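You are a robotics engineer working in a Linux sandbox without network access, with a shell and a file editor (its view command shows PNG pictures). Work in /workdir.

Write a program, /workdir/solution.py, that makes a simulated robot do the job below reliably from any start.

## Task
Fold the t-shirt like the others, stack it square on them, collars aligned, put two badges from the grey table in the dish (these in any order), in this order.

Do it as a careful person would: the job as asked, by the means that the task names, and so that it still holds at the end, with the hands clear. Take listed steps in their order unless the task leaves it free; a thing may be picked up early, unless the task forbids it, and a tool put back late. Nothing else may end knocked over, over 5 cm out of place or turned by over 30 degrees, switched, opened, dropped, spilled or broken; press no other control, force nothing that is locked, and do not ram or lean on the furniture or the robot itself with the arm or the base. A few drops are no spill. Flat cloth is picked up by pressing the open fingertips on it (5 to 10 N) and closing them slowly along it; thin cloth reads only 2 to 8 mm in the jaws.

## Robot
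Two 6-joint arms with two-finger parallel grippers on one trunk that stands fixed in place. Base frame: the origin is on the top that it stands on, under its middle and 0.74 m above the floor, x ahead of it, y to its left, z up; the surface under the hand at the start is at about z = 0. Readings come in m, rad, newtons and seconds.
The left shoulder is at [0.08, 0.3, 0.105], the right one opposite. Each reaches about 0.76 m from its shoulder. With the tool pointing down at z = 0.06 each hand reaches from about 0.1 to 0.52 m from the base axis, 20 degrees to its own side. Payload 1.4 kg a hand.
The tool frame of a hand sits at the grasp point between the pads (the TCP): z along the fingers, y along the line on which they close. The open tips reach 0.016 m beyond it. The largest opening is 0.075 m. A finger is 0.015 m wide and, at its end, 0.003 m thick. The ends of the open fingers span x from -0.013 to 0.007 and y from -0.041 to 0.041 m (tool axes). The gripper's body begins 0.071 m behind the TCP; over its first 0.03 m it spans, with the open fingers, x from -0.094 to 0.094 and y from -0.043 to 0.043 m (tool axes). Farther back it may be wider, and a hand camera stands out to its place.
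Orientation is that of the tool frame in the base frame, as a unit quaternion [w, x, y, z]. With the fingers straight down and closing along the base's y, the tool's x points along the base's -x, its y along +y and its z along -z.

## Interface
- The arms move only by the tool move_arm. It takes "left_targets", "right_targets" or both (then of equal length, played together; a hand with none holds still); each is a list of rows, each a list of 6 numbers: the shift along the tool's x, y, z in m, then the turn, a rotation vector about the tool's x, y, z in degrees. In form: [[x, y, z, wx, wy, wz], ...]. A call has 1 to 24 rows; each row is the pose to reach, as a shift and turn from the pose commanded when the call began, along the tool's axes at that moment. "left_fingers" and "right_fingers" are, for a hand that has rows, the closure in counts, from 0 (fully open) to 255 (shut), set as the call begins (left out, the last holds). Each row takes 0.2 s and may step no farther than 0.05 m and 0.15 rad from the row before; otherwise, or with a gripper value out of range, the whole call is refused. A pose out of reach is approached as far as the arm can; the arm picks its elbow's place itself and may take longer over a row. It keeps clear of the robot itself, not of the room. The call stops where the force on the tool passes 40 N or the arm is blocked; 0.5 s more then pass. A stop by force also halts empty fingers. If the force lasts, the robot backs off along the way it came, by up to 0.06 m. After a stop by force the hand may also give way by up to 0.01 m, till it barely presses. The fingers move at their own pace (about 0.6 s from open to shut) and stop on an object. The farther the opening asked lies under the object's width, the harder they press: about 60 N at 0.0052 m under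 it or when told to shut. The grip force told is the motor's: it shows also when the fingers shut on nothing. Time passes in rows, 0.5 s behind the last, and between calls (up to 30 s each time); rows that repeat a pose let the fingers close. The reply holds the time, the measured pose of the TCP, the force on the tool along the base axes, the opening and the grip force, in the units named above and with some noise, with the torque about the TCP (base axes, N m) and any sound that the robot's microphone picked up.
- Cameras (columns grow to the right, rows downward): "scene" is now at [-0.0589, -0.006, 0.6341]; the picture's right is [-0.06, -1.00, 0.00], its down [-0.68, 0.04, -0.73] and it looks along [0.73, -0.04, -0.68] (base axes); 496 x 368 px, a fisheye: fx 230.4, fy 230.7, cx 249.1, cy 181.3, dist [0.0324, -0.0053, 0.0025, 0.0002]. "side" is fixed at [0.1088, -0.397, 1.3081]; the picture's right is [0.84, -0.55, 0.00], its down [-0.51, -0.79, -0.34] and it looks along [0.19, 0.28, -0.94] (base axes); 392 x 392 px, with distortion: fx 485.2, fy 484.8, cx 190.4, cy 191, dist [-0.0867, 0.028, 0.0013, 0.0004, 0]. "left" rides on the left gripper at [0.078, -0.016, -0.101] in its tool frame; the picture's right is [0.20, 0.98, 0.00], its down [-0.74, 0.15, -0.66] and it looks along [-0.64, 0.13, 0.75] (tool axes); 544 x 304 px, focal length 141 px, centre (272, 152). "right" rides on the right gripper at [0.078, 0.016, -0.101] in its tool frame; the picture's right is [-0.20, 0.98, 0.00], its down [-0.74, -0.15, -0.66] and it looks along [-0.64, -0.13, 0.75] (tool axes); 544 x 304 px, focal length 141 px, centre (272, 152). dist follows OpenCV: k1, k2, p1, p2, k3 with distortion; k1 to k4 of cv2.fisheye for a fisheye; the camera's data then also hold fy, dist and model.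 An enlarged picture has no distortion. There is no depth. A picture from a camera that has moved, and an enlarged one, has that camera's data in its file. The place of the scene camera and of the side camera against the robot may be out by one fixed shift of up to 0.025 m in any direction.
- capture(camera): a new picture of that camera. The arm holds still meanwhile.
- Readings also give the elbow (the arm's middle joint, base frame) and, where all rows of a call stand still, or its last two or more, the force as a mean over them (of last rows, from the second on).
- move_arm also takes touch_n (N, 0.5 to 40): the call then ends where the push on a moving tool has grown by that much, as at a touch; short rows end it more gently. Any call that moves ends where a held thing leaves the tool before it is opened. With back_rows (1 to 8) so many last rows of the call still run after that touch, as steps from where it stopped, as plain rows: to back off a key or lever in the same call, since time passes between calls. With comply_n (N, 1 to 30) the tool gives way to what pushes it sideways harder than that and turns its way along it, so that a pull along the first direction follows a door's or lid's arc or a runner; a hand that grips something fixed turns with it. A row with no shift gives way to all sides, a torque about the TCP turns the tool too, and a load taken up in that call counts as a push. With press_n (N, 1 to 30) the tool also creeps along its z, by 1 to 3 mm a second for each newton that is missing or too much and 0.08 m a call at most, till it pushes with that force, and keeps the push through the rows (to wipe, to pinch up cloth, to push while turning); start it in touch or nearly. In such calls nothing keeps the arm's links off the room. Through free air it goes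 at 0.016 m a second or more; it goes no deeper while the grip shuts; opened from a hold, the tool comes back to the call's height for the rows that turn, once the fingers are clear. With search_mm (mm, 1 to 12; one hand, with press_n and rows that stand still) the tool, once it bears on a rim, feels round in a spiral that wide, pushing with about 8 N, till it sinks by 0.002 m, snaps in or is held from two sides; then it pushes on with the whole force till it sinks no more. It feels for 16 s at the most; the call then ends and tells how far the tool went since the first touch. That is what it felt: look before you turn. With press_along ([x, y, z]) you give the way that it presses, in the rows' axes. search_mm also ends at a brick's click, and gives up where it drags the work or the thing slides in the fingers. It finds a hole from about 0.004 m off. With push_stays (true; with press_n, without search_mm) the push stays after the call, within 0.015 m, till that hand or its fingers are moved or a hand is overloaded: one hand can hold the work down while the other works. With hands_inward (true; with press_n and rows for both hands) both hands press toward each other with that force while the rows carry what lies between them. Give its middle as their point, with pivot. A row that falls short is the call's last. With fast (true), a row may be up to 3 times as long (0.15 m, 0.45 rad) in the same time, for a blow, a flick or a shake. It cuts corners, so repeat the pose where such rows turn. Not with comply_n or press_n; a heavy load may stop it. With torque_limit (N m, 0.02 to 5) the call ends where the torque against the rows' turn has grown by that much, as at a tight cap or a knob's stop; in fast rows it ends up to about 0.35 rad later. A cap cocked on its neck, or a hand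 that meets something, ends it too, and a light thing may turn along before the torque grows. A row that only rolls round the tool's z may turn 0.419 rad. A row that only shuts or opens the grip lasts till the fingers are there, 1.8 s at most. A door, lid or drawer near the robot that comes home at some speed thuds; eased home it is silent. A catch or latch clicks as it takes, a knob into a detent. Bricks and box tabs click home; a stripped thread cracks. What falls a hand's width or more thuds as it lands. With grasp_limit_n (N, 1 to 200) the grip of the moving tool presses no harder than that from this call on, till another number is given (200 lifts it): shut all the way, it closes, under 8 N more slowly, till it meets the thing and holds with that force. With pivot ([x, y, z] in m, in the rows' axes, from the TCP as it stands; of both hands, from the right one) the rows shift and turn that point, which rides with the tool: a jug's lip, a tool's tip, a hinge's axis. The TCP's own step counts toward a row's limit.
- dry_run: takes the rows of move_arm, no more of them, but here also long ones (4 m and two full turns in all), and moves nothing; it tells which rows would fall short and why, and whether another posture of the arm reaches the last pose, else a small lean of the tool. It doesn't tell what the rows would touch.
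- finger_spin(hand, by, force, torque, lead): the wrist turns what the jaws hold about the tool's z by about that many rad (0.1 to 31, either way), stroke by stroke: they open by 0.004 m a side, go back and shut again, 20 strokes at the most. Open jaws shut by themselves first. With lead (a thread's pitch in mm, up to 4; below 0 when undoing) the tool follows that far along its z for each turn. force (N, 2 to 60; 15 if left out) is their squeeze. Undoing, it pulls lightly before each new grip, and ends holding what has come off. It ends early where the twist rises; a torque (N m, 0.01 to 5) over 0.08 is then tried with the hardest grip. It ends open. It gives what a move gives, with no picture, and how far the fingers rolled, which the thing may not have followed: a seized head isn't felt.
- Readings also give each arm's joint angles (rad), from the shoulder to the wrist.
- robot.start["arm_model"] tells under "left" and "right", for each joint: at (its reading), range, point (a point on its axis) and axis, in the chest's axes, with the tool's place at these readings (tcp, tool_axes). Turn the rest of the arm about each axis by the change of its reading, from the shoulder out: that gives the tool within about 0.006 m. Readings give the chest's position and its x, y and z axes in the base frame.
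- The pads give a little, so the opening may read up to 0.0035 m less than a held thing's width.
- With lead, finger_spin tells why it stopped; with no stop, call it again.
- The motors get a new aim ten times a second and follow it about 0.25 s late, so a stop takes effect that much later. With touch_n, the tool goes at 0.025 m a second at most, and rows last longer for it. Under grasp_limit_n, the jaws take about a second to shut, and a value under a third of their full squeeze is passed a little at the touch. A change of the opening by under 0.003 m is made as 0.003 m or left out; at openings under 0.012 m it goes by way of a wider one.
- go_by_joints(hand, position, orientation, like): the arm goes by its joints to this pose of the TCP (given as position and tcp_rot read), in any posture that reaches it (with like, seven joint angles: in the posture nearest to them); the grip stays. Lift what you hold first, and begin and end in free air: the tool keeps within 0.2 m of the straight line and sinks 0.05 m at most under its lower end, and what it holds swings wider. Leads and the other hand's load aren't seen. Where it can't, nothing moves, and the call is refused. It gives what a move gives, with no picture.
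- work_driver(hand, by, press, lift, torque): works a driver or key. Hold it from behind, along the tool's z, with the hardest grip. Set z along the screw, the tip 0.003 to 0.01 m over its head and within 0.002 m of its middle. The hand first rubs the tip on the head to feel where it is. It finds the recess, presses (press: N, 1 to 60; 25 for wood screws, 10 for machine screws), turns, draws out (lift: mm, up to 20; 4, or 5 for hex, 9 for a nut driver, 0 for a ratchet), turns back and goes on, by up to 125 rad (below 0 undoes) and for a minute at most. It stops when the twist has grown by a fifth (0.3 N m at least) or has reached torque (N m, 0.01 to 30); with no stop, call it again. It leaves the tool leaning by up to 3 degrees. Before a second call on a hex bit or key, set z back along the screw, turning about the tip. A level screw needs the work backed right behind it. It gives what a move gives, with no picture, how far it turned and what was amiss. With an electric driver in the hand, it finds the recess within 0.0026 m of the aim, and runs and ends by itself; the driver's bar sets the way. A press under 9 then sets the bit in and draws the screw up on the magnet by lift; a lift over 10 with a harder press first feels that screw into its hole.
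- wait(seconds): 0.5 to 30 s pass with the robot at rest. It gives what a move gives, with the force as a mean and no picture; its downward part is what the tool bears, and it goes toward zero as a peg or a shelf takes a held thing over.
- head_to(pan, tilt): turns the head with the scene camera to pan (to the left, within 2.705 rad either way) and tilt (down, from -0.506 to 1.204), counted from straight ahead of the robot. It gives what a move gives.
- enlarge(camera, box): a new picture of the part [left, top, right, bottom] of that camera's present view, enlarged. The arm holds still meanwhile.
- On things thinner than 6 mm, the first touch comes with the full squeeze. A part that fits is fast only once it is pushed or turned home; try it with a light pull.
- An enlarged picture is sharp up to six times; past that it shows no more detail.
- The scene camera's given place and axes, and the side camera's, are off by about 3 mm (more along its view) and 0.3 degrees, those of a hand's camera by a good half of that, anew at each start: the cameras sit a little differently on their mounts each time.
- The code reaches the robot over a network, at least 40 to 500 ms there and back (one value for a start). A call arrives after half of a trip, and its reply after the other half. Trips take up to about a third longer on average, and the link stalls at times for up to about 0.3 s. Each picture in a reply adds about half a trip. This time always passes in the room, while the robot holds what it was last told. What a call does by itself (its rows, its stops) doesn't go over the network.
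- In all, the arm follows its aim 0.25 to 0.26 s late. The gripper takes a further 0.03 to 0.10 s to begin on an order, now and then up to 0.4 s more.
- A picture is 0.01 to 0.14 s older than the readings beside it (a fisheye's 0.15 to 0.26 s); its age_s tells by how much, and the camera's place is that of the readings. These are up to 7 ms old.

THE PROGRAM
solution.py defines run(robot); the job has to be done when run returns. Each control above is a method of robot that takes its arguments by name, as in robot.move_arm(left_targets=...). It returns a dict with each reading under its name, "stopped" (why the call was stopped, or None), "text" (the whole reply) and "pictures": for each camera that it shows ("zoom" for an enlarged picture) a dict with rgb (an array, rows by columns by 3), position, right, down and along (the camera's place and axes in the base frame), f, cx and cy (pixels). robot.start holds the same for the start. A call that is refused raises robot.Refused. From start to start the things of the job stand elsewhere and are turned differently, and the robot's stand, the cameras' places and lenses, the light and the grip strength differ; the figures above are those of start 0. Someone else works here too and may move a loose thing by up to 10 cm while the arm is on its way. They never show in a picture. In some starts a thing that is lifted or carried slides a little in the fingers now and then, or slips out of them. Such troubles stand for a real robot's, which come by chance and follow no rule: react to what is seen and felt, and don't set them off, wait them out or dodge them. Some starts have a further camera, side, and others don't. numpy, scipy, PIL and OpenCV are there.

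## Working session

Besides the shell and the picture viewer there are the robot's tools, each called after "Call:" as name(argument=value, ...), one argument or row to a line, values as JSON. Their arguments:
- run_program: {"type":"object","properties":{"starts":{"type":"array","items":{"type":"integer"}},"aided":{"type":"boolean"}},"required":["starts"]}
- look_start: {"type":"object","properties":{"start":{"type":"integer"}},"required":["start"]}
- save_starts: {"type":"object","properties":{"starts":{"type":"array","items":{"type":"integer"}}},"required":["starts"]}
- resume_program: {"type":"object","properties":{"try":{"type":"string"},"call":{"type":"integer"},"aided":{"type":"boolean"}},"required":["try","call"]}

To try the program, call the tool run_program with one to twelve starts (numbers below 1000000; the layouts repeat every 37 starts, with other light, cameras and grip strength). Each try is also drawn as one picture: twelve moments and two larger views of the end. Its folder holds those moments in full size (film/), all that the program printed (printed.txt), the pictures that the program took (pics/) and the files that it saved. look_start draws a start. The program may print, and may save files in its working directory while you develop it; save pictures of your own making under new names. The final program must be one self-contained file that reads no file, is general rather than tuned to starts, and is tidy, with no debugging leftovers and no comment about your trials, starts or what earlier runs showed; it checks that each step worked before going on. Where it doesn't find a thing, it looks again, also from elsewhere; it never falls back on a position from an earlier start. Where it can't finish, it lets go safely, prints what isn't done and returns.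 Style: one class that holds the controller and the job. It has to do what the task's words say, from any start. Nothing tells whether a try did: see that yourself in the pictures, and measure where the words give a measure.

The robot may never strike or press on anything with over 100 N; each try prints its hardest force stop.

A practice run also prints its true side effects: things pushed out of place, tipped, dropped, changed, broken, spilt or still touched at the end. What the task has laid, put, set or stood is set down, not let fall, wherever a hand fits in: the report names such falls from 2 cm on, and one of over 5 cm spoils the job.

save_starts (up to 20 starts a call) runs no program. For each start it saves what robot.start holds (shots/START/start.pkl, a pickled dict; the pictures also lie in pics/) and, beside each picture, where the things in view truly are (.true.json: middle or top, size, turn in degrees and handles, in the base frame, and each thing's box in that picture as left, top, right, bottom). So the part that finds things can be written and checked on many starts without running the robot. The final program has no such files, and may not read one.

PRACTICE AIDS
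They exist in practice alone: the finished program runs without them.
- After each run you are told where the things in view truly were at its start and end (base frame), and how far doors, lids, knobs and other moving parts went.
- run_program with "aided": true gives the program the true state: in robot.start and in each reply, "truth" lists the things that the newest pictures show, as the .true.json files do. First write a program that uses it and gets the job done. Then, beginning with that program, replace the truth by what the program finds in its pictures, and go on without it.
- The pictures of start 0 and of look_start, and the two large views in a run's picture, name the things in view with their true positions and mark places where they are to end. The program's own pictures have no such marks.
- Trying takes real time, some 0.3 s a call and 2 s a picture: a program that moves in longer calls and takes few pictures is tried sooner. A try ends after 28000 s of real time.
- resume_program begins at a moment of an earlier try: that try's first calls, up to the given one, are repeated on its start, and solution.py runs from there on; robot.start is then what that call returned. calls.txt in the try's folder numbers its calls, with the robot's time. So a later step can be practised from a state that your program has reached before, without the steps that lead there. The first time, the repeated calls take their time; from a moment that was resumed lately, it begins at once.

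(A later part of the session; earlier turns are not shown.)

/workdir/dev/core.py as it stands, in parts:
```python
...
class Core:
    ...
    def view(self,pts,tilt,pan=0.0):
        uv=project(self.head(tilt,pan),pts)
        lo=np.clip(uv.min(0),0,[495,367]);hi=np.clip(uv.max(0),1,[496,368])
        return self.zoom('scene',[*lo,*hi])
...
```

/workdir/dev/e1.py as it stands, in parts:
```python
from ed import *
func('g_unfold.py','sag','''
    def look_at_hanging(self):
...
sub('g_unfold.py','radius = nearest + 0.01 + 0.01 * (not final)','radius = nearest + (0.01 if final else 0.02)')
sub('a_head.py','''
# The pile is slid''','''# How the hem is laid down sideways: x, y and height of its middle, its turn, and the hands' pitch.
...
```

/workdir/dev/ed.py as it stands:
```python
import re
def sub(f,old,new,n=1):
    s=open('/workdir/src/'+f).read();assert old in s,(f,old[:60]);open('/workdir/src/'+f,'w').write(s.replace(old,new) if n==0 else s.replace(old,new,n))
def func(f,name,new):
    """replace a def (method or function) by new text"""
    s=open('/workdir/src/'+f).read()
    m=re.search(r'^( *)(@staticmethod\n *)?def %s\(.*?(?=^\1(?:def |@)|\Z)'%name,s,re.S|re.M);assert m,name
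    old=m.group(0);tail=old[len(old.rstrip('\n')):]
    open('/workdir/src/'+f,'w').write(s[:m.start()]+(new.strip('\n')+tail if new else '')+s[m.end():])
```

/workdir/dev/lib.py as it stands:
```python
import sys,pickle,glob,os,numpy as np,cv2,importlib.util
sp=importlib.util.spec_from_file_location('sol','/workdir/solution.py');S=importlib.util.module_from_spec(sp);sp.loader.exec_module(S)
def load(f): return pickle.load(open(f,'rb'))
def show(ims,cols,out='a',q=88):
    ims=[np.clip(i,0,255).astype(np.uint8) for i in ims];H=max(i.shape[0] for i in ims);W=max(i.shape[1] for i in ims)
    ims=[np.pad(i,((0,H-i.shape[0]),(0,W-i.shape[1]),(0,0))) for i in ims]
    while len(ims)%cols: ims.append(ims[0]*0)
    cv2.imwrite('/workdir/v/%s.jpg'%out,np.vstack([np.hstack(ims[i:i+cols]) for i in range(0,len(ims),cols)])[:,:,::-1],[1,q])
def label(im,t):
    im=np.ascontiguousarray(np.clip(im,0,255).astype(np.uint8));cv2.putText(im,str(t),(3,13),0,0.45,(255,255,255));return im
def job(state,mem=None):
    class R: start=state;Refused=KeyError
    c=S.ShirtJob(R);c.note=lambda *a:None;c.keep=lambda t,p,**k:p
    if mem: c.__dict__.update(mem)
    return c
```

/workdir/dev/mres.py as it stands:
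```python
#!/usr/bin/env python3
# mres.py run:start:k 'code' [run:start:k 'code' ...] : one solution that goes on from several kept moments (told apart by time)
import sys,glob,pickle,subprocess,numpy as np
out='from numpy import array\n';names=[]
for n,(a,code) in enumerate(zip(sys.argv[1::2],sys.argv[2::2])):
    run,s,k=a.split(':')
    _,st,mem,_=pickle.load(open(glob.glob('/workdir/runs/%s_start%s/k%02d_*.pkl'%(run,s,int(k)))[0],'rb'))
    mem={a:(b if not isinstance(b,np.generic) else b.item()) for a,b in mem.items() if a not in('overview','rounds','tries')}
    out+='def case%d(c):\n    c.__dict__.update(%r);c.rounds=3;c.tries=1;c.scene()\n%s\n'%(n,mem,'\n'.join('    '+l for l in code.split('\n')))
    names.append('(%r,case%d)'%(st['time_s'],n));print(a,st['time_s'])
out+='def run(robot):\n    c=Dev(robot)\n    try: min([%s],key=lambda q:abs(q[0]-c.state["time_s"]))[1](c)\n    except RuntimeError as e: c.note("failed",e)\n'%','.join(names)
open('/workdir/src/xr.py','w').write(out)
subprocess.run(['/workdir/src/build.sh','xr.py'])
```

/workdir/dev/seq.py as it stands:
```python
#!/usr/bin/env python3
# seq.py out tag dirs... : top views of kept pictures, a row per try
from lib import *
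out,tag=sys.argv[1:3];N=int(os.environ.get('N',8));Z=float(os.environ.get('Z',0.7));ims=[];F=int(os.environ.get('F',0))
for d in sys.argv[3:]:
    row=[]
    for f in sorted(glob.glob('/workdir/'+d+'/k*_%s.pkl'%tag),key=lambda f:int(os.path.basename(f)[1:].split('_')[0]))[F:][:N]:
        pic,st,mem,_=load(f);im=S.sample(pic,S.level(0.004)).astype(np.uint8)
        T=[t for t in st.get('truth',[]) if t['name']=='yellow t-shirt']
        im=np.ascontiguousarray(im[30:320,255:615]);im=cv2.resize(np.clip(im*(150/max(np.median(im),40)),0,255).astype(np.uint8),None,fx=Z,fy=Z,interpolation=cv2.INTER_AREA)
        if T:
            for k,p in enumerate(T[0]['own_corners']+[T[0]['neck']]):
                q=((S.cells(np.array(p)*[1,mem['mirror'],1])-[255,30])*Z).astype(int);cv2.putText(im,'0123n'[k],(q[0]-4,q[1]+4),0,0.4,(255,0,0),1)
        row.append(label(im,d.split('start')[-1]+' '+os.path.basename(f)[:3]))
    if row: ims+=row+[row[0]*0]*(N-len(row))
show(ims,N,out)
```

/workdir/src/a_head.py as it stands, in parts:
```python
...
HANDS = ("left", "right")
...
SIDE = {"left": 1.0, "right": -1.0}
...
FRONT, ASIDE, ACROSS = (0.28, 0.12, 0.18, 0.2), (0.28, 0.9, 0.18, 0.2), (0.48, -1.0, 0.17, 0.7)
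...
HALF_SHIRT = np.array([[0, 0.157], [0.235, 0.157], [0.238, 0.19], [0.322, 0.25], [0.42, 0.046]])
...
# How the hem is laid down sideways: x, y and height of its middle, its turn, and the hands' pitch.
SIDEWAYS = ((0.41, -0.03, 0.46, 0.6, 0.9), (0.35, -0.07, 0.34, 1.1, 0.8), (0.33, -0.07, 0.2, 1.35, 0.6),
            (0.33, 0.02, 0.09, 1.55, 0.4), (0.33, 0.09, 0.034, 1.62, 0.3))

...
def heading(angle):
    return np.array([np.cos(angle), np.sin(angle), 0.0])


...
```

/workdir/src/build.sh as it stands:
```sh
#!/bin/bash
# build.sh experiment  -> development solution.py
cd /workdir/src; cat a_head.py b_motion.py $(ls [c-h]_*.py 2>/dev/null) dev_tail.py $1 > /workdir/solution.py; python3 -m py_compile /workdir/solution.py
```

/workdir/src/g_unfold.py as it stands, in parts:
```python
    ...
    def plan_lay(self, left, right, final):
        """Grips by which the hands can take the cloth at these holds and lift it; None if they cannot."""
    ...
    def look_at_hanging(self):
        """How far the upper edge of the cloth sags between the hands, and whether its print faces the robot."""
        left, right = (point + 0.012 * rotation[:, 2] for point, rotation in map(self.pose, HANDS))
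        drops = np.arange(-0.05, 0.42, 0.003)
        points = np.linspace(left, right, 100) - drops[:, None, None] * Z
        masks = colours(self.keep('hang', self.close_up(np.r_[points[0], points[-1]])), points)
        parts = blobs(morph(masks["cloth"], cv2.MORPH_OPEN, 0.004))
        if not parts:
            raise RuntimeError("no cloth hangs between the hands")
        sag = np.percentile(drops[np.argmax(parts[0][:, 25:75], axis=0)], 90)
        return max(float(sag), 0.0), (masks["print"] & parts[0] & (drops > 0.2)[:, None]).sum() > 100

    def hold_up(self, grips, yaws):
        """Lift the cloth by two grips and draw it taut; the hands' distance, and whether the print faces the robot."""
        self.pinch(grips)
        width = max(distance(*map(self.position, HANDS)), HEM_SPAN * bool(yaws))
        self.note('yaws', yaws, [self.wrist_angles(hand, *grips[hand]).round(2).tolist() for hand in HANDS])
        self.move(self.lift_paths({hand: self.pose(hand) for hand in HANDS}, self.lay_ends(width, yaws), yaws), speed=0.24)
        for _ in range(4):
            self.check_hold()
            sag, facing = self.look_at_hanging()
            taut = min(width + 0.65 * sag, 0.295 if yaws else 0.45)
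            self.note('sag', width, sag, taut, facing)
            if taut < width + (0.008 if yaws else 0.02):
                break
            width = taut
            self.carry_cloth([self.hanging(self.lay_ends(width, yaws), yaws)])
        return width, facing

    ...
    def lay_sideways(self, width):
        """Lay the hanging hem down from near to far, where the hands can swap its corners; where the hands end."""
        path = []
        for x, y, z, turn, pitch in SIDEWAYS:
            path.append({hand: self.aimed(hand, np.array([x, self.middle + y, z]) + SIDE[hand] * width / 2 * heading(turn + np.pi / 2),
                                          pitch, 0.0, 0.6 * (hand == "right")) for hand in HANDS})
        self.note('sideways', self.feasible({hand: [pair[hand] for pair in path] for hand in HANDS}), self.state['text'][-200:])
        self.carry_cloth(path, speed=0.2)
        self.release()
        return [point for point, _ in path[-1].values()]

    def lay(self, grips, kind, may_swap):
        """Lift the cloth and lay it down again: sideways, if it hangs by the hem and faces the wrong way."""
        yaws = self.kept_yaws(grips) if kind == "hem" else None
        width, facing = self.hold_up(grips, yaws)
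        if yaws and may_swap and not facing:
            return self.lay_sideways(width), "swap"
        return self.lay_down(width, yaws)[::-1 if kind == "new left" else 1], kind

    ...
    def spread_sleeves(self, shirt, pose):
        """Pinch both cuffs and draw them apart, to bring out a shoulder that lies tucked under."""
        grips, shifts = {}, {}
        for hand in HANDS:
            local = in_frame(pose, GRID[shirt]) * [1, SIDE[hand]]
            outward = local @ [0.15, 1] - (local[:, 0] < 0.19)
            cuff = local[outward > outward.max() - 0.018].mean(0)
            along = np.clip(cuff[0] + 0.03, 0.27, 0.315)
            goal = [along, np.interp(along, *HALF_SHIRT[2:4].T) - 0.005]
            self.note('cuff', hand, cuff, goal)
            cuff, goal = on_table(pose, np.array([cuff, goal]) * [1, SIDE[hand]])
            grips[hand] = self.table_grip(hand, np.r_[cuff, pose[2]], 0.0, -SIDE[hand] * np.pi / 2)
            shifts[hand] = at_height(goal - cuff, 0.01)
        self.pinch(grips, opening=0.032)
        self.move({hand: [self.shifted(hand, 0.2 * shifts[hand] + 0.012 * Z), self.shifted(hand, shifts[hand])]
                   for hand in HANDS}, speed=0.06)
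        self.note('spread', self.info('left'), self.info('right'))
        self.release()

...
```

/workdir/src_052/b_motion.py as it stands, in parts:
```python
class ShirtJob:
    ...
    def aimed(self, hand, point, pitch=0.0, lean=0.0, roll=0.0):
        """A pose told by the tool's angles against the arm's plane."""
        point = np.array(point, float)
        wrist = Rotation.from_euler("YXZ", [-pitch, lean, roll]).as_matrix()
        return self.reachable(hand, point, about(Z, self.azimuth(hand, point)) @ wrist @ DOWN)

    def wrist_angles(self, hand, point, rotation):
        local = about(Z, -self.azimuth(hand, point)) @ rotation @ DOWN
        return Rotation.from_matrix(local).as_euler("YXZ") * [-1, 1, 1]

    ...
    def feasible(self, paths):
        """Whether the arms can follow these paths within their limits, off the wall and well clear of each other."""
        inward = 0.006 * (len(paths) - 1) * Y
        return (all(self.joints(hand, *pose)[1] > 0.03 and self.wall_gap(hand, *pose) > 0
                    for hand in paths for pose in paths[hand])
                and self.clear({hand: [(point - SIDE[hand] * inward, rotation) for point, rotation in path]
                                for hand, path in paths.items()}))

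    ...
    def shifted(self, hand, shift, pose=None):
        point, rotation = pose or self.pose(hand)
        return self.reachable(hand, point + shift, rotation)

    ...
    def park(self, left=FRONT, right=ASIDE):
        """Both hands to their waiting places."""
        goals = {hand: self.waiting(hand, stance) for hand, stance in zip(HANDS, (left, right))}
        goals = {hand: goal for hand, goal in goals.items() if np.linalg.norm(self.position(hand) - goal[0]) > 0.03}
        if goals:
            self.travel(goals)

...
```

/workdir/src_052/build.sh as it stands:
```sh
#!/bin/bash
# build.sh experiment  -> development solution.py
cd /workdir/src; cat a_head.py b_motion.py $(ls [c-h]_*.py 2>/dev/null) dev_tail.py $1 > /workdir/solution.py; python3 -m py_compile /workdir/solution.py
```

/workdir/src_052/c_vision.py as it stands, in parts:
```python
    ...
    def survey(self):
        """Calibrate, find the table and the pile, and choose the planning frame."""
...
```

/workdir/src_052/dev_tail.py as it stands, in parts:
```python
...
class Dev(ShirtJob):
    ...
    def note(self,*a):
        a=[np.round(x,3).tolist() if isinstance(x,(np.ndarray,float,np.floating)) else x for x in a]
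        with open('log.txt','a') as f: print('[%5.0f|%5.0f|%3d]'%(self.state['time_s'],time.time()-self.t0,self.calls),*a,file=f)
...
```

```bash
cd /workdir/dev; cut -c1-260 ../runs/053_start27/log.txt;  cut -c1-260 ../runs/054_start5/log.txt; N=9 Z=0.6 python3 seq.py a shirt runs/053_start27 runs/054_start5
```

```text
[  136|    2|  2] flat? [0.192, -0.04, -0.124] 0.0 1.0 0.0
[  136|    2|  2] tucked 35.88
[  136|    2|  2] cuff left [0.297, 0.219] [np.float64(0.315), np.float64(0.24)]
[  136|    2|  2] cuff right [0.29, 0.157] [np.float64(0.315), np.float64(0.24)]
[  149|   42|  7] pinch l p[0.512, 0.14, 0.02] f[-4.9, 1.9, 3.0] gap0.0044 r p[0.462, -0.233, 0.02] f[-2.8, -1.3, 4.1] gap0.0040
[  151|   55|  8] spread l p[0.535, 0.157, 0.028] f[-8.7, 1.2, -0.8] gap0.0044 r p[0.475, -0.316, 0.026] f[-1.8, 1.1, 0.8] gap0.0040
[  158|   71| 14] flat? [0.23, -0.064, -0.071] 0.001 1.0 0.0
[  158|   71| 14] tucked 17.68
[  158|   71| 14] cuff left [0.291, 0.236] [np.float64(0.315), np.float64(0.24)]
[  158|   71| 14] cuff right [0.289, 0.224] [np.float64(0.315), np.float64(0.24)]
[  171|  105| 19] pinch l p[0.539, 0.151, 0.02] f[3.6, -0.8, 4.5] gap0.0048 r p[0.499, -0.31, 0.02] f[-3.4, 0.0, 2.9] gap0.0036
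[  173|  112| 20] spread l p[0.56, 0.152, 0.026] f[-7.5, 1.7, -1.6] gap0.0048 r p[0.524, -0.326, 0.029] f[-7.7, 0.1, -1.3] gap0.0036
[  180|  130| 25] short 3 12 14 l p[0.34, 0.332, 0.178] f[2.6, 0.5, 2.2] gap0.0288 r p[0.228, -0.53, 0.21] f[2.2, -2.7, 1.5] gap0.0286 []
[  181|  132| 27] flat? [0.253, -0.063, -0.092] 0.001 1.0 0.0
[  181|  132| 27] tucked 0.6
[  181|  133| 28] profile [[-0.157, 0.154], [-0.156, 0.157], [-0.156, 0.158], [-0.229, 0.234], [-0.159, -0.063]] [[0.3, -0.22, 0.01], [0.26, 0.09, 0.02], [0.58, 0.15, 0.0], [0.54, -0.33, 0.0], [0.62, -0.1, -0.04]] 28
[  181|  133| 29] turn right [0.052, 0.15] 0.099 0.047 0.0 0.0 0.4
[  188|  150| 33] pinch r p[0.29, -0.216, 0.019] f[-0.7, -0.2, 4.6] gap0.0018
[  195|  169| 39] profile [[-0.114, 0.145], [-0.162, 0.149], [-0.158, 0.152], [-0.229, 0.233], [-0.159, -0.062]] [[0.35, -0.14, 0.01], [0.25, 0.08, 0.02], [0.58, 0.15, 0.0], [0.54, -0.33, 0.0], [0.62, -0.1, -0.04]] 39
[  195|  169| 40] turn left [0.016, 0.133] 0.062 0.049 0.0 0.0 0.4
[  202|  183| 44] pinch l p[0.28, 0.064, 0.018] f[2.2, -2.1, 10.4] gap0.0022
[  209|  211| 50] profile [[-0.114, 0.099], [-0.158, 0.133], [-0.155, 0.154], [-0.229, 0.234], [-0.155, -0.062]] [[0.35, -0.14, 0.01], [0.31, 0.02, 0.04], [0.58, 0.15, 0.0], [0.54, -0.33, 0.0], [0.62, -0.1, -0.04]] 50
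[  209|  212| 51] turn right [0.299, 0.231] 0.299 -0.051 0.0 0.0 0.4
[  217|  233| 55] pinch r p[0.526, -0.32, 0.022] f[-7.6, 1.5, 2.8] gap0.0032
[  227|  281| 61] profile [[-0.086, 0.098], [-0.091, 0.131], [-0.087, 0.154], [-0.084, 0.233], [-0.086, 0.002]] [[0.35, -0.12, 0.01], [0.31, 0.02, 0.04], [0.58, 0.15, 0.0], [0.57, -0.07, 0.03], [0.62, -0.09, -0.05]] 61
[  227|  281| 62] turn left [0.294, 0.231] 0.294 -0.051 0.0 0.0 0.4
[  234|  299| 66] pinch l p[0.571, 0.136, 0.021] f[-2.1, -1.3, 5.6] gap0.0028
[  243|  336| 72] profile [[-0.08, 0.08], [-0.091, 0.084], [-0.091, 0.083], [-0.088, 0.083], [-0.086, 0.07]] [[0.35, -0.12, 0.01], [0.31, -0.03, 0.01], [0.56, -0.13, 0.03], [0.58, -0.08, 0.02], [0.61, -0.1, -0.06]] 72
[  243|  337| 73] strip [0.438, -0.084, 0.0] -0.09 0.351 0.175 73
[  122|    2|  2] seen 0.083 0.0 0.0 0.032999999821186066
[  122|    2|  3] no (0.0, 0.0) ture of the arm reaches the last pose)
right hand would fall short: row 5, 6 (row 5: the arm would meet the other arm; short by 0.011 m and 0.052 rad; another posture of the arm reaches the last pose)
[  122|    2|  4] pair [0.462, 0.086, 2.882] [0.405, -0.113, 2.882] hem True 4
[  130|   16|  9] pinch l p[0.459, 0.083, 0.023] f[-3.6, 2.1, 3.7] gap0.0028 r p[0.402, -0.115, 0.019] f[-2.2, 0.2, 8.2] gap0.0024
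[  130|   16|  9] yaws {'left': np.float64(-1.4586143465956378), 'right': np.float64(1.5769348651382369)} [[0.17, -0.58, -1.26], [-0.0, 0.0, 0.8]]
[  134|   32| 11] sag 0.28 0.004 0.283 False
[  134|   32| 12] sideways True every row is in reach
[  140|   52| 13] short 3 23 24 l p[0.222, 0.106, 0.055] f[7.0, -2.8, 0.6] gap0.0025 r p[0.466, 0.103, 0.049] f[-3.0, 0.6, 1.6] gap0.0023 []
[  147|   70| 20] seen 0.061 0.0 0.0 0.08699999749660492
[  147|   71| 21] no (0.0, 0.0) e of the arm reaches the last pose)
right hand would fall short: row 5, 7, 8 (row 5: the arm would meet the other arm; short by 0.164 m and 0.157 rad; another posture of the arm reaches the last pose)
[  147|   72| 22] no (0.6, 0.0) e of the arm reaches the last pose)
right hand would fall short: row 5, 7, 8 (row 5: the arm would meet the other arm; short by 0.019 m and 0.017 rad; another posture of the arm reaches the last pose)
[  147|   72| 23] no (0.0, 0.6) posture of the arm reaches the last pose)
right hand would fall short: row 5 (row 5: the arm would meet the other arm; short by 0.085 m and 0.122 rad; another posture of the arm reaches the last pose)
[  147|   73| 24] no (0.6, 0.6) e of the arm reaches the last pose)
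right hand would fall short: row 5, 6, 7 (row 5: the arm would meet the other arm; short by 0.034 m and 0.052 rad; another posture of the arm reaches the last pose)
[  147|   73| 24] pair [0.438, 0.133, -1.522] [0.2, 0.133, -1.522] hem False 24
[  147|   73| 25] no (0.0, 0.0) ture of the arm reaches the last pose)
right hand would fall short: row 5, 6 (row 5: the arm would meet the other arm; short by 0.008 m and 0.017 rad; another posture of the arm reaches the last pose)
[  147|   74| 26] pair [0.2, 0.133, -1.522] [0.438, 0.133, -1.522] hem True 26
[  161|  102| 31] pinch l p[0.2, 0.129, 0.026] f[-0.7, -2.1, 4.1] gap0.0020 r p[0.447, 0.138, 0.02] f[-3.9, -4.7, 3.8] gap0.0012
[  166|  120| 35] pinch r p[0.442, 0.134, 0.02] f[-0.7, 0.1, 7.3] gap0.0018
[  166|  120| 35] yaws {'left': np.float64(-1.6271771900610033), 'right': np.float64(0.35)} [[0.39, 0.46, 0.82], [0.59, -0.11, -0.17]]
[  170|  137| 37] sag 0.28 0.01 0.287 False
[  176|  158| 39] laid l p[0.151, 0.18, 0.032] f[0.8, -0.8, 1.7] gap0.0018 r p[0.151, -0.081, 0.034] f[2.9, 3.8, 0.5] gap0.0018
[  181|  168| 45] flat? [0.111, 0.031, -0.145] 0.013 0.917 0.0
[  181|  168| 45] tucked None
[  181|  168| 45] seen 0.101 0.003 0.002 0.05900000035762787
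[  181|  168| 45] pair [0.507, -0.067, 0.716] [0.438, 0.138, 2.642] sleeves False 45
[  181|  169| 46] no (0.0, 0.0) posture of the arm reaches the last pose)
right hand would fall short: row 5 (row 5: the arm would meet the other arm; short by 0.023 m and 0.087 rad; another posture of the arm reaches the last pose)
[  181|  169| 47] pair [0.15, -0.078, -0.862] [0.507, -0.067, 0.716] side True 47
[  190|  183| 52] pinch l p[0.151, -0.08, 0.026] f[-0.3, -3.6, 7.3] gap0.0030 r p[0.508, -0.063, 0.017] f[4.8, 1.2, 7.5] gap0.0030
[  190|  183| 52] yaws None [[-0.1, 0.59, 1.74], [0.18, 0.45, 1.17]]
[  194|  202| 54] sag 0.357 0.007 0.362 False
[  200|  224| 56] laid l p[0.201, 0.231, 0.032] f[-0.1, -0.8, 3.2] gap0.0028 r p[0.138, -0.11, 0.036] f[2.0, 2.8, 0.9] gap0.0028
[  202|  236| 59] failed the shirt could not be laid flat
```

View /workdir/v/a.jpg

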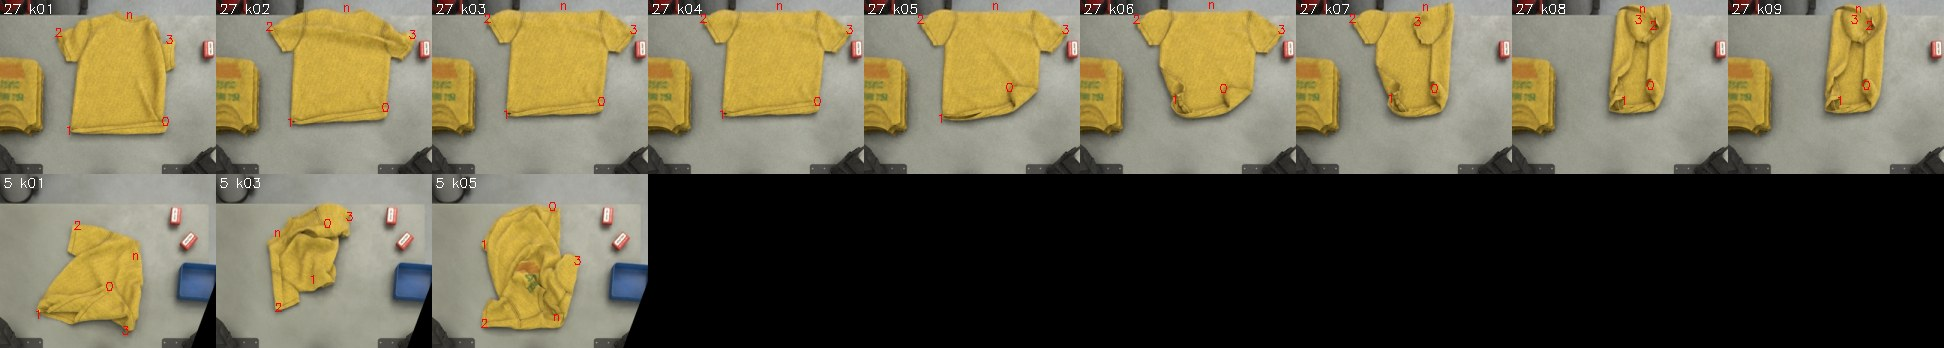

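```bash
cd /workdir/dev; sed -i "s/print(d\[-11:\].*/print(d[-11:],os.path.basename(tt[j-1][0])[:3],round(S.blobs(S.morph(m['cloth'],cv2.MORPH_OPEN,0.004))[0][(drops>0.28)\&(drops<0.37),15:85].mean(),2),'after',round(S.area(after['cloth']\&(np.abs(S.GRID[...,1]-mem['middle'])<0.2))*1e4),end=' | ')/" t_hp.py; python3 t_hp.py
```

```text
/047_start0 k22 1.0 after 1292 | 047_start18 k35 1.0 after 1220 | 047_start20 k34 1.0 after 1325 | 047_start21 k26 1.0 after 1359 | 047_start21 k39 1.0 after 1187 | 047_start22 k30 0.94 after 1402 | 047_start26 k28 1.0 after 1239 | 047_start26 k40 0.93 after 1306 | /047_start3 k33 1.0 after 1322 | /047_start3 k38 0.99 after 1306 | 047_start34 k18 1.0 after 1388 | 047_start34 k28 0.95 after 1394 | /047_start5 k17 0.99 after 1098 | /047_start5 k21 1.0 after 1213 | /047_start5 k32 0.29 after 950 | /047_start5 k38 0.98 after 1342 | /047_start6 k22 1.0 after 1319 | /047_start7 k28 0.97 after 1250 | /052_start1 k38 1.0 after 1385 | 052_start10 k19 1.0 after 1277 | 052_start11 k19 1.0 after 1331 | 052_start13 k27 1.0 after 1168 | 052_start14 k22 0.98 after 1141 | 052_start25 k19 0.17 after 584 | 052_start25 k28 1.0 after 1353 | 052_start25 k37 1.0 after 1246 | 052_start27 k15 1.0 after 1214 | 052_start29 k26 1.0 after 1108 | 052_start29 k33 0.98 after 1181 | 052_start29 k40 1.0 after 1222 | /052_start4 k21 1.0 after 1144 | /052_start8 k32 1.0 after 1035 | /052_start9 k33 1.0 after 1265 | 
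```

```bash
cd /workdir/dev; cat > e2.py <<'E'
from ed import *
sub('g_unfold.py','''        """How far the upper edge of the cloth sags between the hands, and whether its print faces the robot."""''',
'''        """How far the upper edge of the cloth sags between the hands, and whether it hangs open with its back in view."""''')
sub('g_unfold.py','''        return max(float(sag), 0.0), (masks["print"] & parts[0] & (drops > 0.2)[:, None]).sum() > 100
''','''        low = (drops > 0.22) & (drops < 0.37)
        return max(float(sag), 0.0), parts[0][low, 15:85].mean() > 0.85 and (masks["print"] & parts[0])[low].sum() < 60
''')
sub('g_unfold.py',"the hands' distance, and whether the print faces the robot.","the hands' distance, and whether it faces the wrong way.")
sub('g_unfold.py','facing = self.look_at_hanging()','averted = self.look_at_hanging()')
sub('g_unfold.py',"taut, facing)","taut, averted)")
sub('g_unfold.py',"return width, facing","return width, averted")
sub('g_unfold.py',"width, facing = self.hold_up","width, averted = self.hold_up")
sub('g_unfold.py',"may_swap and not facing","may_swap and averted")
sub('a_head.py','''SIDEWAYS = ((0.41, -0.03, 0.46, 0.6, 0.9), (0.35, -0.07, 0.34, 1.1, 0.8), (0.33, -0.07, 0.2, 1.35, 0.6),
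            (0.33, 0.02, 0.09, 1.55, 0.4), (0.33, 0.09, 0.034, 1.62, 0.3))''','''SIDEWAYS = ((0.4, -0.1, 0.44, 0.5, 0.9), (0.35, -0.15, 0.32, 0.9, 0.8), (0.34, -0.12, 0.18, 1.15, 0.6),
            (0.33, -0.04, 0.08, 1.45, 0.4), (0.33, 0.01, 0.034, 1.62, 0.3))''')
sub('g_unfold.py','''        path = []
        for x, y, z, turn, pitch in SIDEWAYS:
            path.append({hand: self.aimed(hand, np.array([x, self.middle + y, z]) + SIDE[hand] * width / 2 * heading(turn + np.pi / 2),
                                          pitch, 0.0, 0.6 * (hand == "right")) for hand in HANDS})
''','''        path = [{hand: self.aimed(hand, middle + SIDE[hand] * width / 2 * heading(turn + np.pi / 2), pitch, 0.0,
                                  0.6 * (hand == "right")) for hand in HANDS} for *middle, turn, pitch in SIDEWAYS]
''')
sub('g_unfold.py','''            along = np.clip(cuff[0] + 0.03, 0.27, 0.315)
            goal = [along, np.interp(along, *HALF_SHIRT[2:4].T) - 0.005]
''','''            goal = [np.clip(cuff[0], 0.265, 0.3), np.interp(cuff[0], [0.22, 0.29], [0.205, 0.24])]
''')
E
python3 e2.py; python3 mres.py 052:4:22 'view,flat=c.look_at_laid()' 047:34:17 'c.unfold()'
```

```text
052:4:22 181.0
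047:34:17 116.7
```

Call:
resume_program(
  try="047_start34",
  call=83,
  aided=true,
)

```text
start 34: the program ran to its end; ended at 167 s after 39 calls; force stops 0; side effects: none; picture: runs/055_start34/film.png
truly, at the start (base frame, m): yellow t-shirt middle [0.311, -0.186, 0.022], its own corners (two of the hem, then the upper outer ends) [[0.364, -0.17, 0.003], [0.306, -0.191, 0.002], [0.287, -0.12, 0.001], [0.338, -0.306, 0.002]], the middle of its top edge [0.26, -0.214, 0.002], 22% lying open; badge middle [0.397, -0.503, 0.008], turned 148.0 degrees; badge dish top [0.072, -0.529, 0.004], turned 22.0 degrees; badge middle [0.393, -0.348, 0.008], turned 13.0 degrees; dish middle [0.072, -0.529, 0.015], turned 22.0 degrees; folded yellow t-shirt middle [0.264, 0.234, 0.052], turned 90.0 degrees; folded yellow t-shirt middle [0.256, 0.229, 0.031], turned 91.0 degrees; folded yellow t-shirt middle [0.264, 0.237, 0.01], turned 89.0 degrees; fire extinguisher middle [0.801, 0.359, 0.07], turned 0.0 degrees
truly, at the end (base frame, m): yellow t-shirt middle [0.362, -0.052, 0.003], its own corners (two of the hem, then the upper outer ends) [[0.134, -0.194, 0.005], [0.158, 0.107, 0.02], [0.484, 0.178, 0.008], [0.461, -0.298, 0.002]], the middle of its top edge [0.554, -0.06, 0.004], 96% lying open; badge middle [0.397, -0.503, 0.008], turned 148.0 degrees; badge dish top [0.072, -0.529, 0.004], turned 22.0 degrees; badge middle [0.393, -0.348, 0.008], turned 13.0 degrees; folded yellow t-shirt middle [0.264, 0.234, 0.052], turned 90.0 degrees; folded yellow t-shirt middle [0.256, 0.229, 0.031], turned 91.0 degrees; folded yellow t-shirt middle [0.264, 0.237, 0.01], turned 89.0 degrees; dish middle [0.072, -0.529, 0.015], turned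 22.0 degrees
```

```bash
cd /workdir/dev; cut -c1-200 ../runs/055_start34/log.txt; N=6 Z=0.9 python3 seq.py a shirt runs/055_start34
```

```text
[  117|    2|  2] seen 0.111 0.0 0.0 0.028999999165534973
[  117|    3|  3] pair [0.405, 0.134, 3.569] [0.523, -0.116, 3.569] hem True 3
[  124|   20|  8] pinch l p[0.4, 0.134, 0.018] f[1.8, -2.9, 11.1] gap0.0029 r p[0.52, -0.112, 0.017] f[-0.6, -2.0, 6.8] gap0.0026
[  124|   20|  8] yaws {'left': np.float64(-1.485979372781949), 'right': np.float64(1.1102559553440696)} [[-0.0, 0.0, -0.6], [0.16, 0.39, 1.17]]
[  128|   44| 10] sag 0.28 0.0 0.28 True
[  128|   45| 11] sideways False right hand would fall short: row 5 (row 5: the arm would meet the other arm; short by 0.014 m and 0.035 rad; another posture of the arm reaches the last pose)
[  142|   79| 20] seen 0.071 0.0 0.0 0.04399999976158142
[  142|   79| 21] no (0.0, 0.0) posture of the arm reaches the last pose)
right hand would fall short: row 5 (row 5: the arm would meet the other arm; short by 0.026 m and 0.035 rad; another posture of the arm reaches the last pose)
[  142|   80| 22] no (0.6, 0.0) ture of the arm reaches the last pose)
right hand would fall short: row 5, 7 (row 5: the arm would meet the other arm; short by 0.012 m and 0.017 rad; another posture of the arm reaches the last pose)
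[  142|   81| 23] no (0.0, 0.6) e of the arm reaches the last pose)
right hand would fall short: row 5, 7, 8 (row 5: the arm would meet the other arm; short by 0.038 m and 0.052 rad; another posture of the arm reaches the last pose)
[  142|   81| 24] pair [0.477, 0.037, -1.522] [0.22, 0.043, -1.522] hem True 24
[  150|   93| 29] pinch l p[0.477, 0.034, 0.016] f[2.7, -0.3, 3.8] gap0.0017 r p[0.225, 0.042, 0.018] f[-1.2, -3.6, 4.3] gap0.0026
[  150|   93| 29] yaws {'left': np.float64(-0.35), 'right': np.float64(1.6896546477000978)} [[0.18, -0.58, -1.26], [0.29, -0.53, -1.03]]
[  154|  109| 31] sag 0.28 0.01 0.287 False
[  159|  126| 33] laid l p[0.146, 0.083, 0.036] f[2.7, -2.2, 1.1] gap0.0016 r p[0.151, -0.19, 0.034] f[1.1, -0.5, 1.6] gap0.0025
[  167|  138| 39] flat? [0.15, -0.04, -0.049] -0.012 1.0 0.0
[  167|  138| 39] tucked 0.24
[  167|  138| 39] seen 0.144 0.0 0.0 0.026000000536441803
```

View /workdir/v/a.jpg

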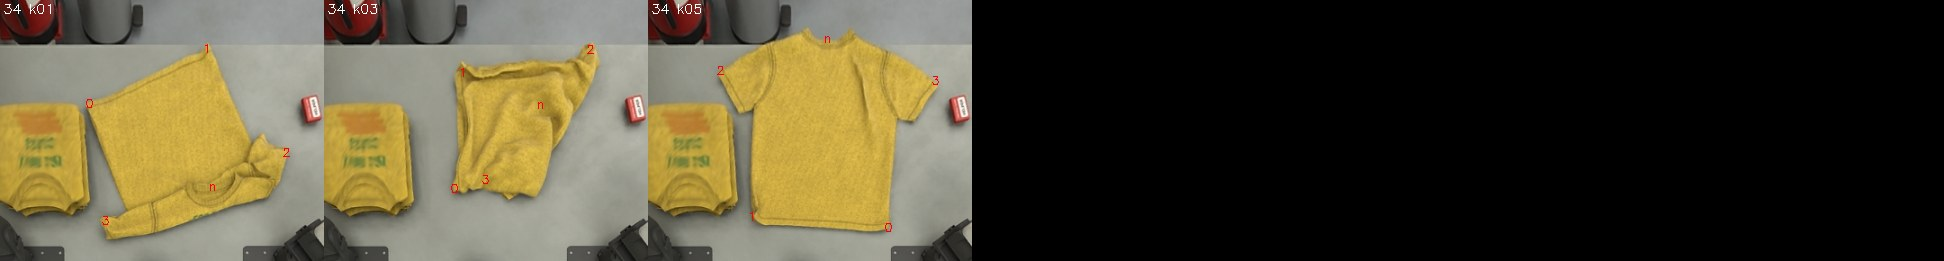

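```bash
cd /workdir/src; cat > x6.py <<'E'
def run(robot):
    c=Dev(robot);c.survey();c.park(FRONT,FRONT)
    base=[list(s) for s in SIDEWAYS]
    for pl,pr,rl,rr,ll,lr in [(0.3,0.3,0,0.6,0,0),(0.7,0.3,0,0.6,0,0),(0.7,0.7,0,0.6,0,0),(0.7,0.7,0,0,0,0),(0.7,0.3,0.6,0.6,0,0),(0.7,0.3,-0.6,0.6,0,0),(0.7,0.5,0,0.6,0.3,0),(0.7,0.5,0,0.6,-0.3,0),(0.7,0.5,0,0.6,0,0.3),(0.7,0.5,0,0.6,0,-0.3)]:
        res=[]
        for y in (0.01,-0.015,-0.04,-0.065,-0.09):
            mid=np.array([0.33,y,0.034]);turn=1.62
            goal={h:c.aimed(h,mid+SIDE[h]*0.14*heading(turn+np.pi/2),p,l,r) for h,p,r,l in zip(HANDS,(pl,pr),(rl,rr),(ll,lr))}
            res.append(int(c.feasible({h:[c.shifted(h,0.1*Z,goal[h]),goal[h]] for h in HANDS})))
        c.note(pl,pr,rl,rr,ll,lr,res)
    for y in (0.06,0.04,0.02,0.0,-0.02):
        for w in (0.23,0.26):
            g=c.plan_lay(np.array([0.475,y,-1.52]),np.array([0.475-w,y,-1.52]),True)
            c.note('regrasp',y,w,g and [c.wrist_angles(h,*g[h]).round(2).tolist() for h in HANDS])
E
./build.sh x6.py
```

```text
(no output)
```

Call:
run_program(
  starts=[34],
  aided=true,
)

```text
start 34: the program ran to its end; ended at 19 s after 85 calls; force stops 0; side effects: none; picture: runs/056_start34/film.png
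truly, at the start (base frame, m): yellow t-shirt middle [0.311, -0.186, 0.022], its own corners (two of the hem, then the upper outer ends) [[0.364, -0.17, 0.003], [0.306, -0.191, 0.002], [0.287, -0.12, 0.001], [0.338, -0.306, 0.002]], the middle of its top edge [0.26, -0.214, 0.002], 22% lying open; badge middle [0.397, -0.503, 0.008], turned 148.0 degrees; badge dish top [0.072, -0.529, 0.004], turned 22.0 degrees; badge middle [0.393, -0.348, 0.008], turned 13.0 degrees; dish middle [0.072, -0.529, 0.015], turned 22.0 degrees; folded yellow t-shirt middle [0.264, 0.234, 0.052], turned 90.0 degrees; folded yellow t-shirt middle [0.256, 0.229, 0.031], turned 91.0 degrees; folded yellow t-shirt middle [0.264, 0.237, 0.01], turned 89.0 degrees; fire extinguisher middle [0.801, 0.359, 0.07], turned 0.0 degrees
truly, at the end (base frame, m): yellow t-shirt middle [0.311, -0.186, 0.022], its own corners (two of the hem, then the upper outer ends) [[0.364, -0.17, 0.003], [0.306, -0.191, 0.002], [0.287, -0.12, 0.001], [0.338, -0.306, 0.002]], the middle of its top edge [0.26, -0.214, 0.002], 22% lying open; badge middle [0.397, -0.503, 0.008], turned 148.0 degrees; badge dish top [0.072, -0.529, 0.004], turned 22.0 degrees; badge middle [0.393, -0.348, 0.008], turned 13.0 degrees; folded yellow t-shirt middle [0.264, 0.234, 0.052], turned 90.0 degrees; folded yellow t-shirt middle [0.256, 0.229, 0.031], turned 91.0 degrees; folded yellow t-shirt middle [0.264, 0.237, 0.01], turned 89.0 degrees; dish middle [0.072, -0.529, 0.015], turned 22.0 degrees
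```

```bash
cd /workdir; grep -E "^\[" runs/056_start34/log.txt | grep -v "no (" | cut -c1-150
```

```text
[    9|   10| 12] survey [-0.01, -0.0, -0.014] 0.548 0.436 -0.758 [0.267, 0.235, 0.026] 1.0
[   13|   13| 14] pile seen [0.267, 0.235, 0.021] 1.0 [(0.264, 0.237, -0.02), (0.256, 0.229, 0.02), (0.264, 0.234, 0.0)]
[   15|   16| 20] 0.3 0.3 0 0.6 0 0 [0, 0, 0, 0, 0]
[   15|   17| 25] 0.7 0.3 0 0.6 0 0 [1, 1, 1, 1, 1]
[   15|   18| 30] 0.7 0.7 0 0.6 0 0 [1, 1, 1, 1, 1]
[   15|   18| 35] 0.7 0.7 0 0 0 0 [1, 1, 1, 1, 1]
[   15|   19| 40] 0.7 0.3 0.6 0.6 0 0 [1, 1, 1, 1, 1]
[   15|   20| 45] 0.7 0.3 -0.6 0.6 0 0 [1, 1, 1, 1, 1]
[   15|   21| 50] 0.7 0.5 0 0.6 0.3 0 [1, 1, 1, 1, 1]
[   15|   21| 55] 0.7 0.5 0 0.6 -0.3 0 [1, 1, 1, 1, 1]
[   15|   22| 60] 0.7 0.5 0 0.6 0 0.3 [1, 1, 1, 1, 1]
[   15|   23| 65] 0.7 0.5 0 0.6 0 -0.3 [1, 1, 1, 1, 1]
[   15|   24| 67] regrasp 0.06 0.23 [[0.11, -0.59, -1.38], [-0.0, 0.0, -1.1]]
[   15|   26| 71] regrasp 0.06 0.26 [[0.11, -0.59, -1.38], [0.3, -0.53, -1.03]]
[   15|   27| 73] regrasp 0.04 0.23 [[0.18, -0.58, -1.26], [-0.0, 0.0, -1.0]]
[   15|   27| 74] regrasp 0.04 0.26 [[0.11, -0.28, -1.19], [-0.0, 0.0, -1.1]]
[   15|   28| 76] regrasp 0.02 0.23 [[0.18, -0.58, -1.26], [-0.0, 0.0, -1.0]]
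[   15|   30| 79] regrasp 0.02 0.26 [[0.3, 0.03, 0.1], [0.29, -0.53, -1.03]]
[   15|   30| 81] regrasp 0.0 0.23 [[0.24, -0.56, -1.14], [-0.0, 0.0, -1.0]]
[   15|   31| 82] regrasp 0.0 0.26 [[0.36, 0.04, 0.09], [-0.0, 0.0, -1.1]]
[   15|   32| 84] regrasp -0.02 0.23 [[0.3, -0.53, -1.03], [-0.0, 0.0, -0.9]]
[   15|   32| 85] regrasp -0.02 0.26 [[0.35, 0.07, 0.19], [-0.0, 0.0, -1.0]]
```

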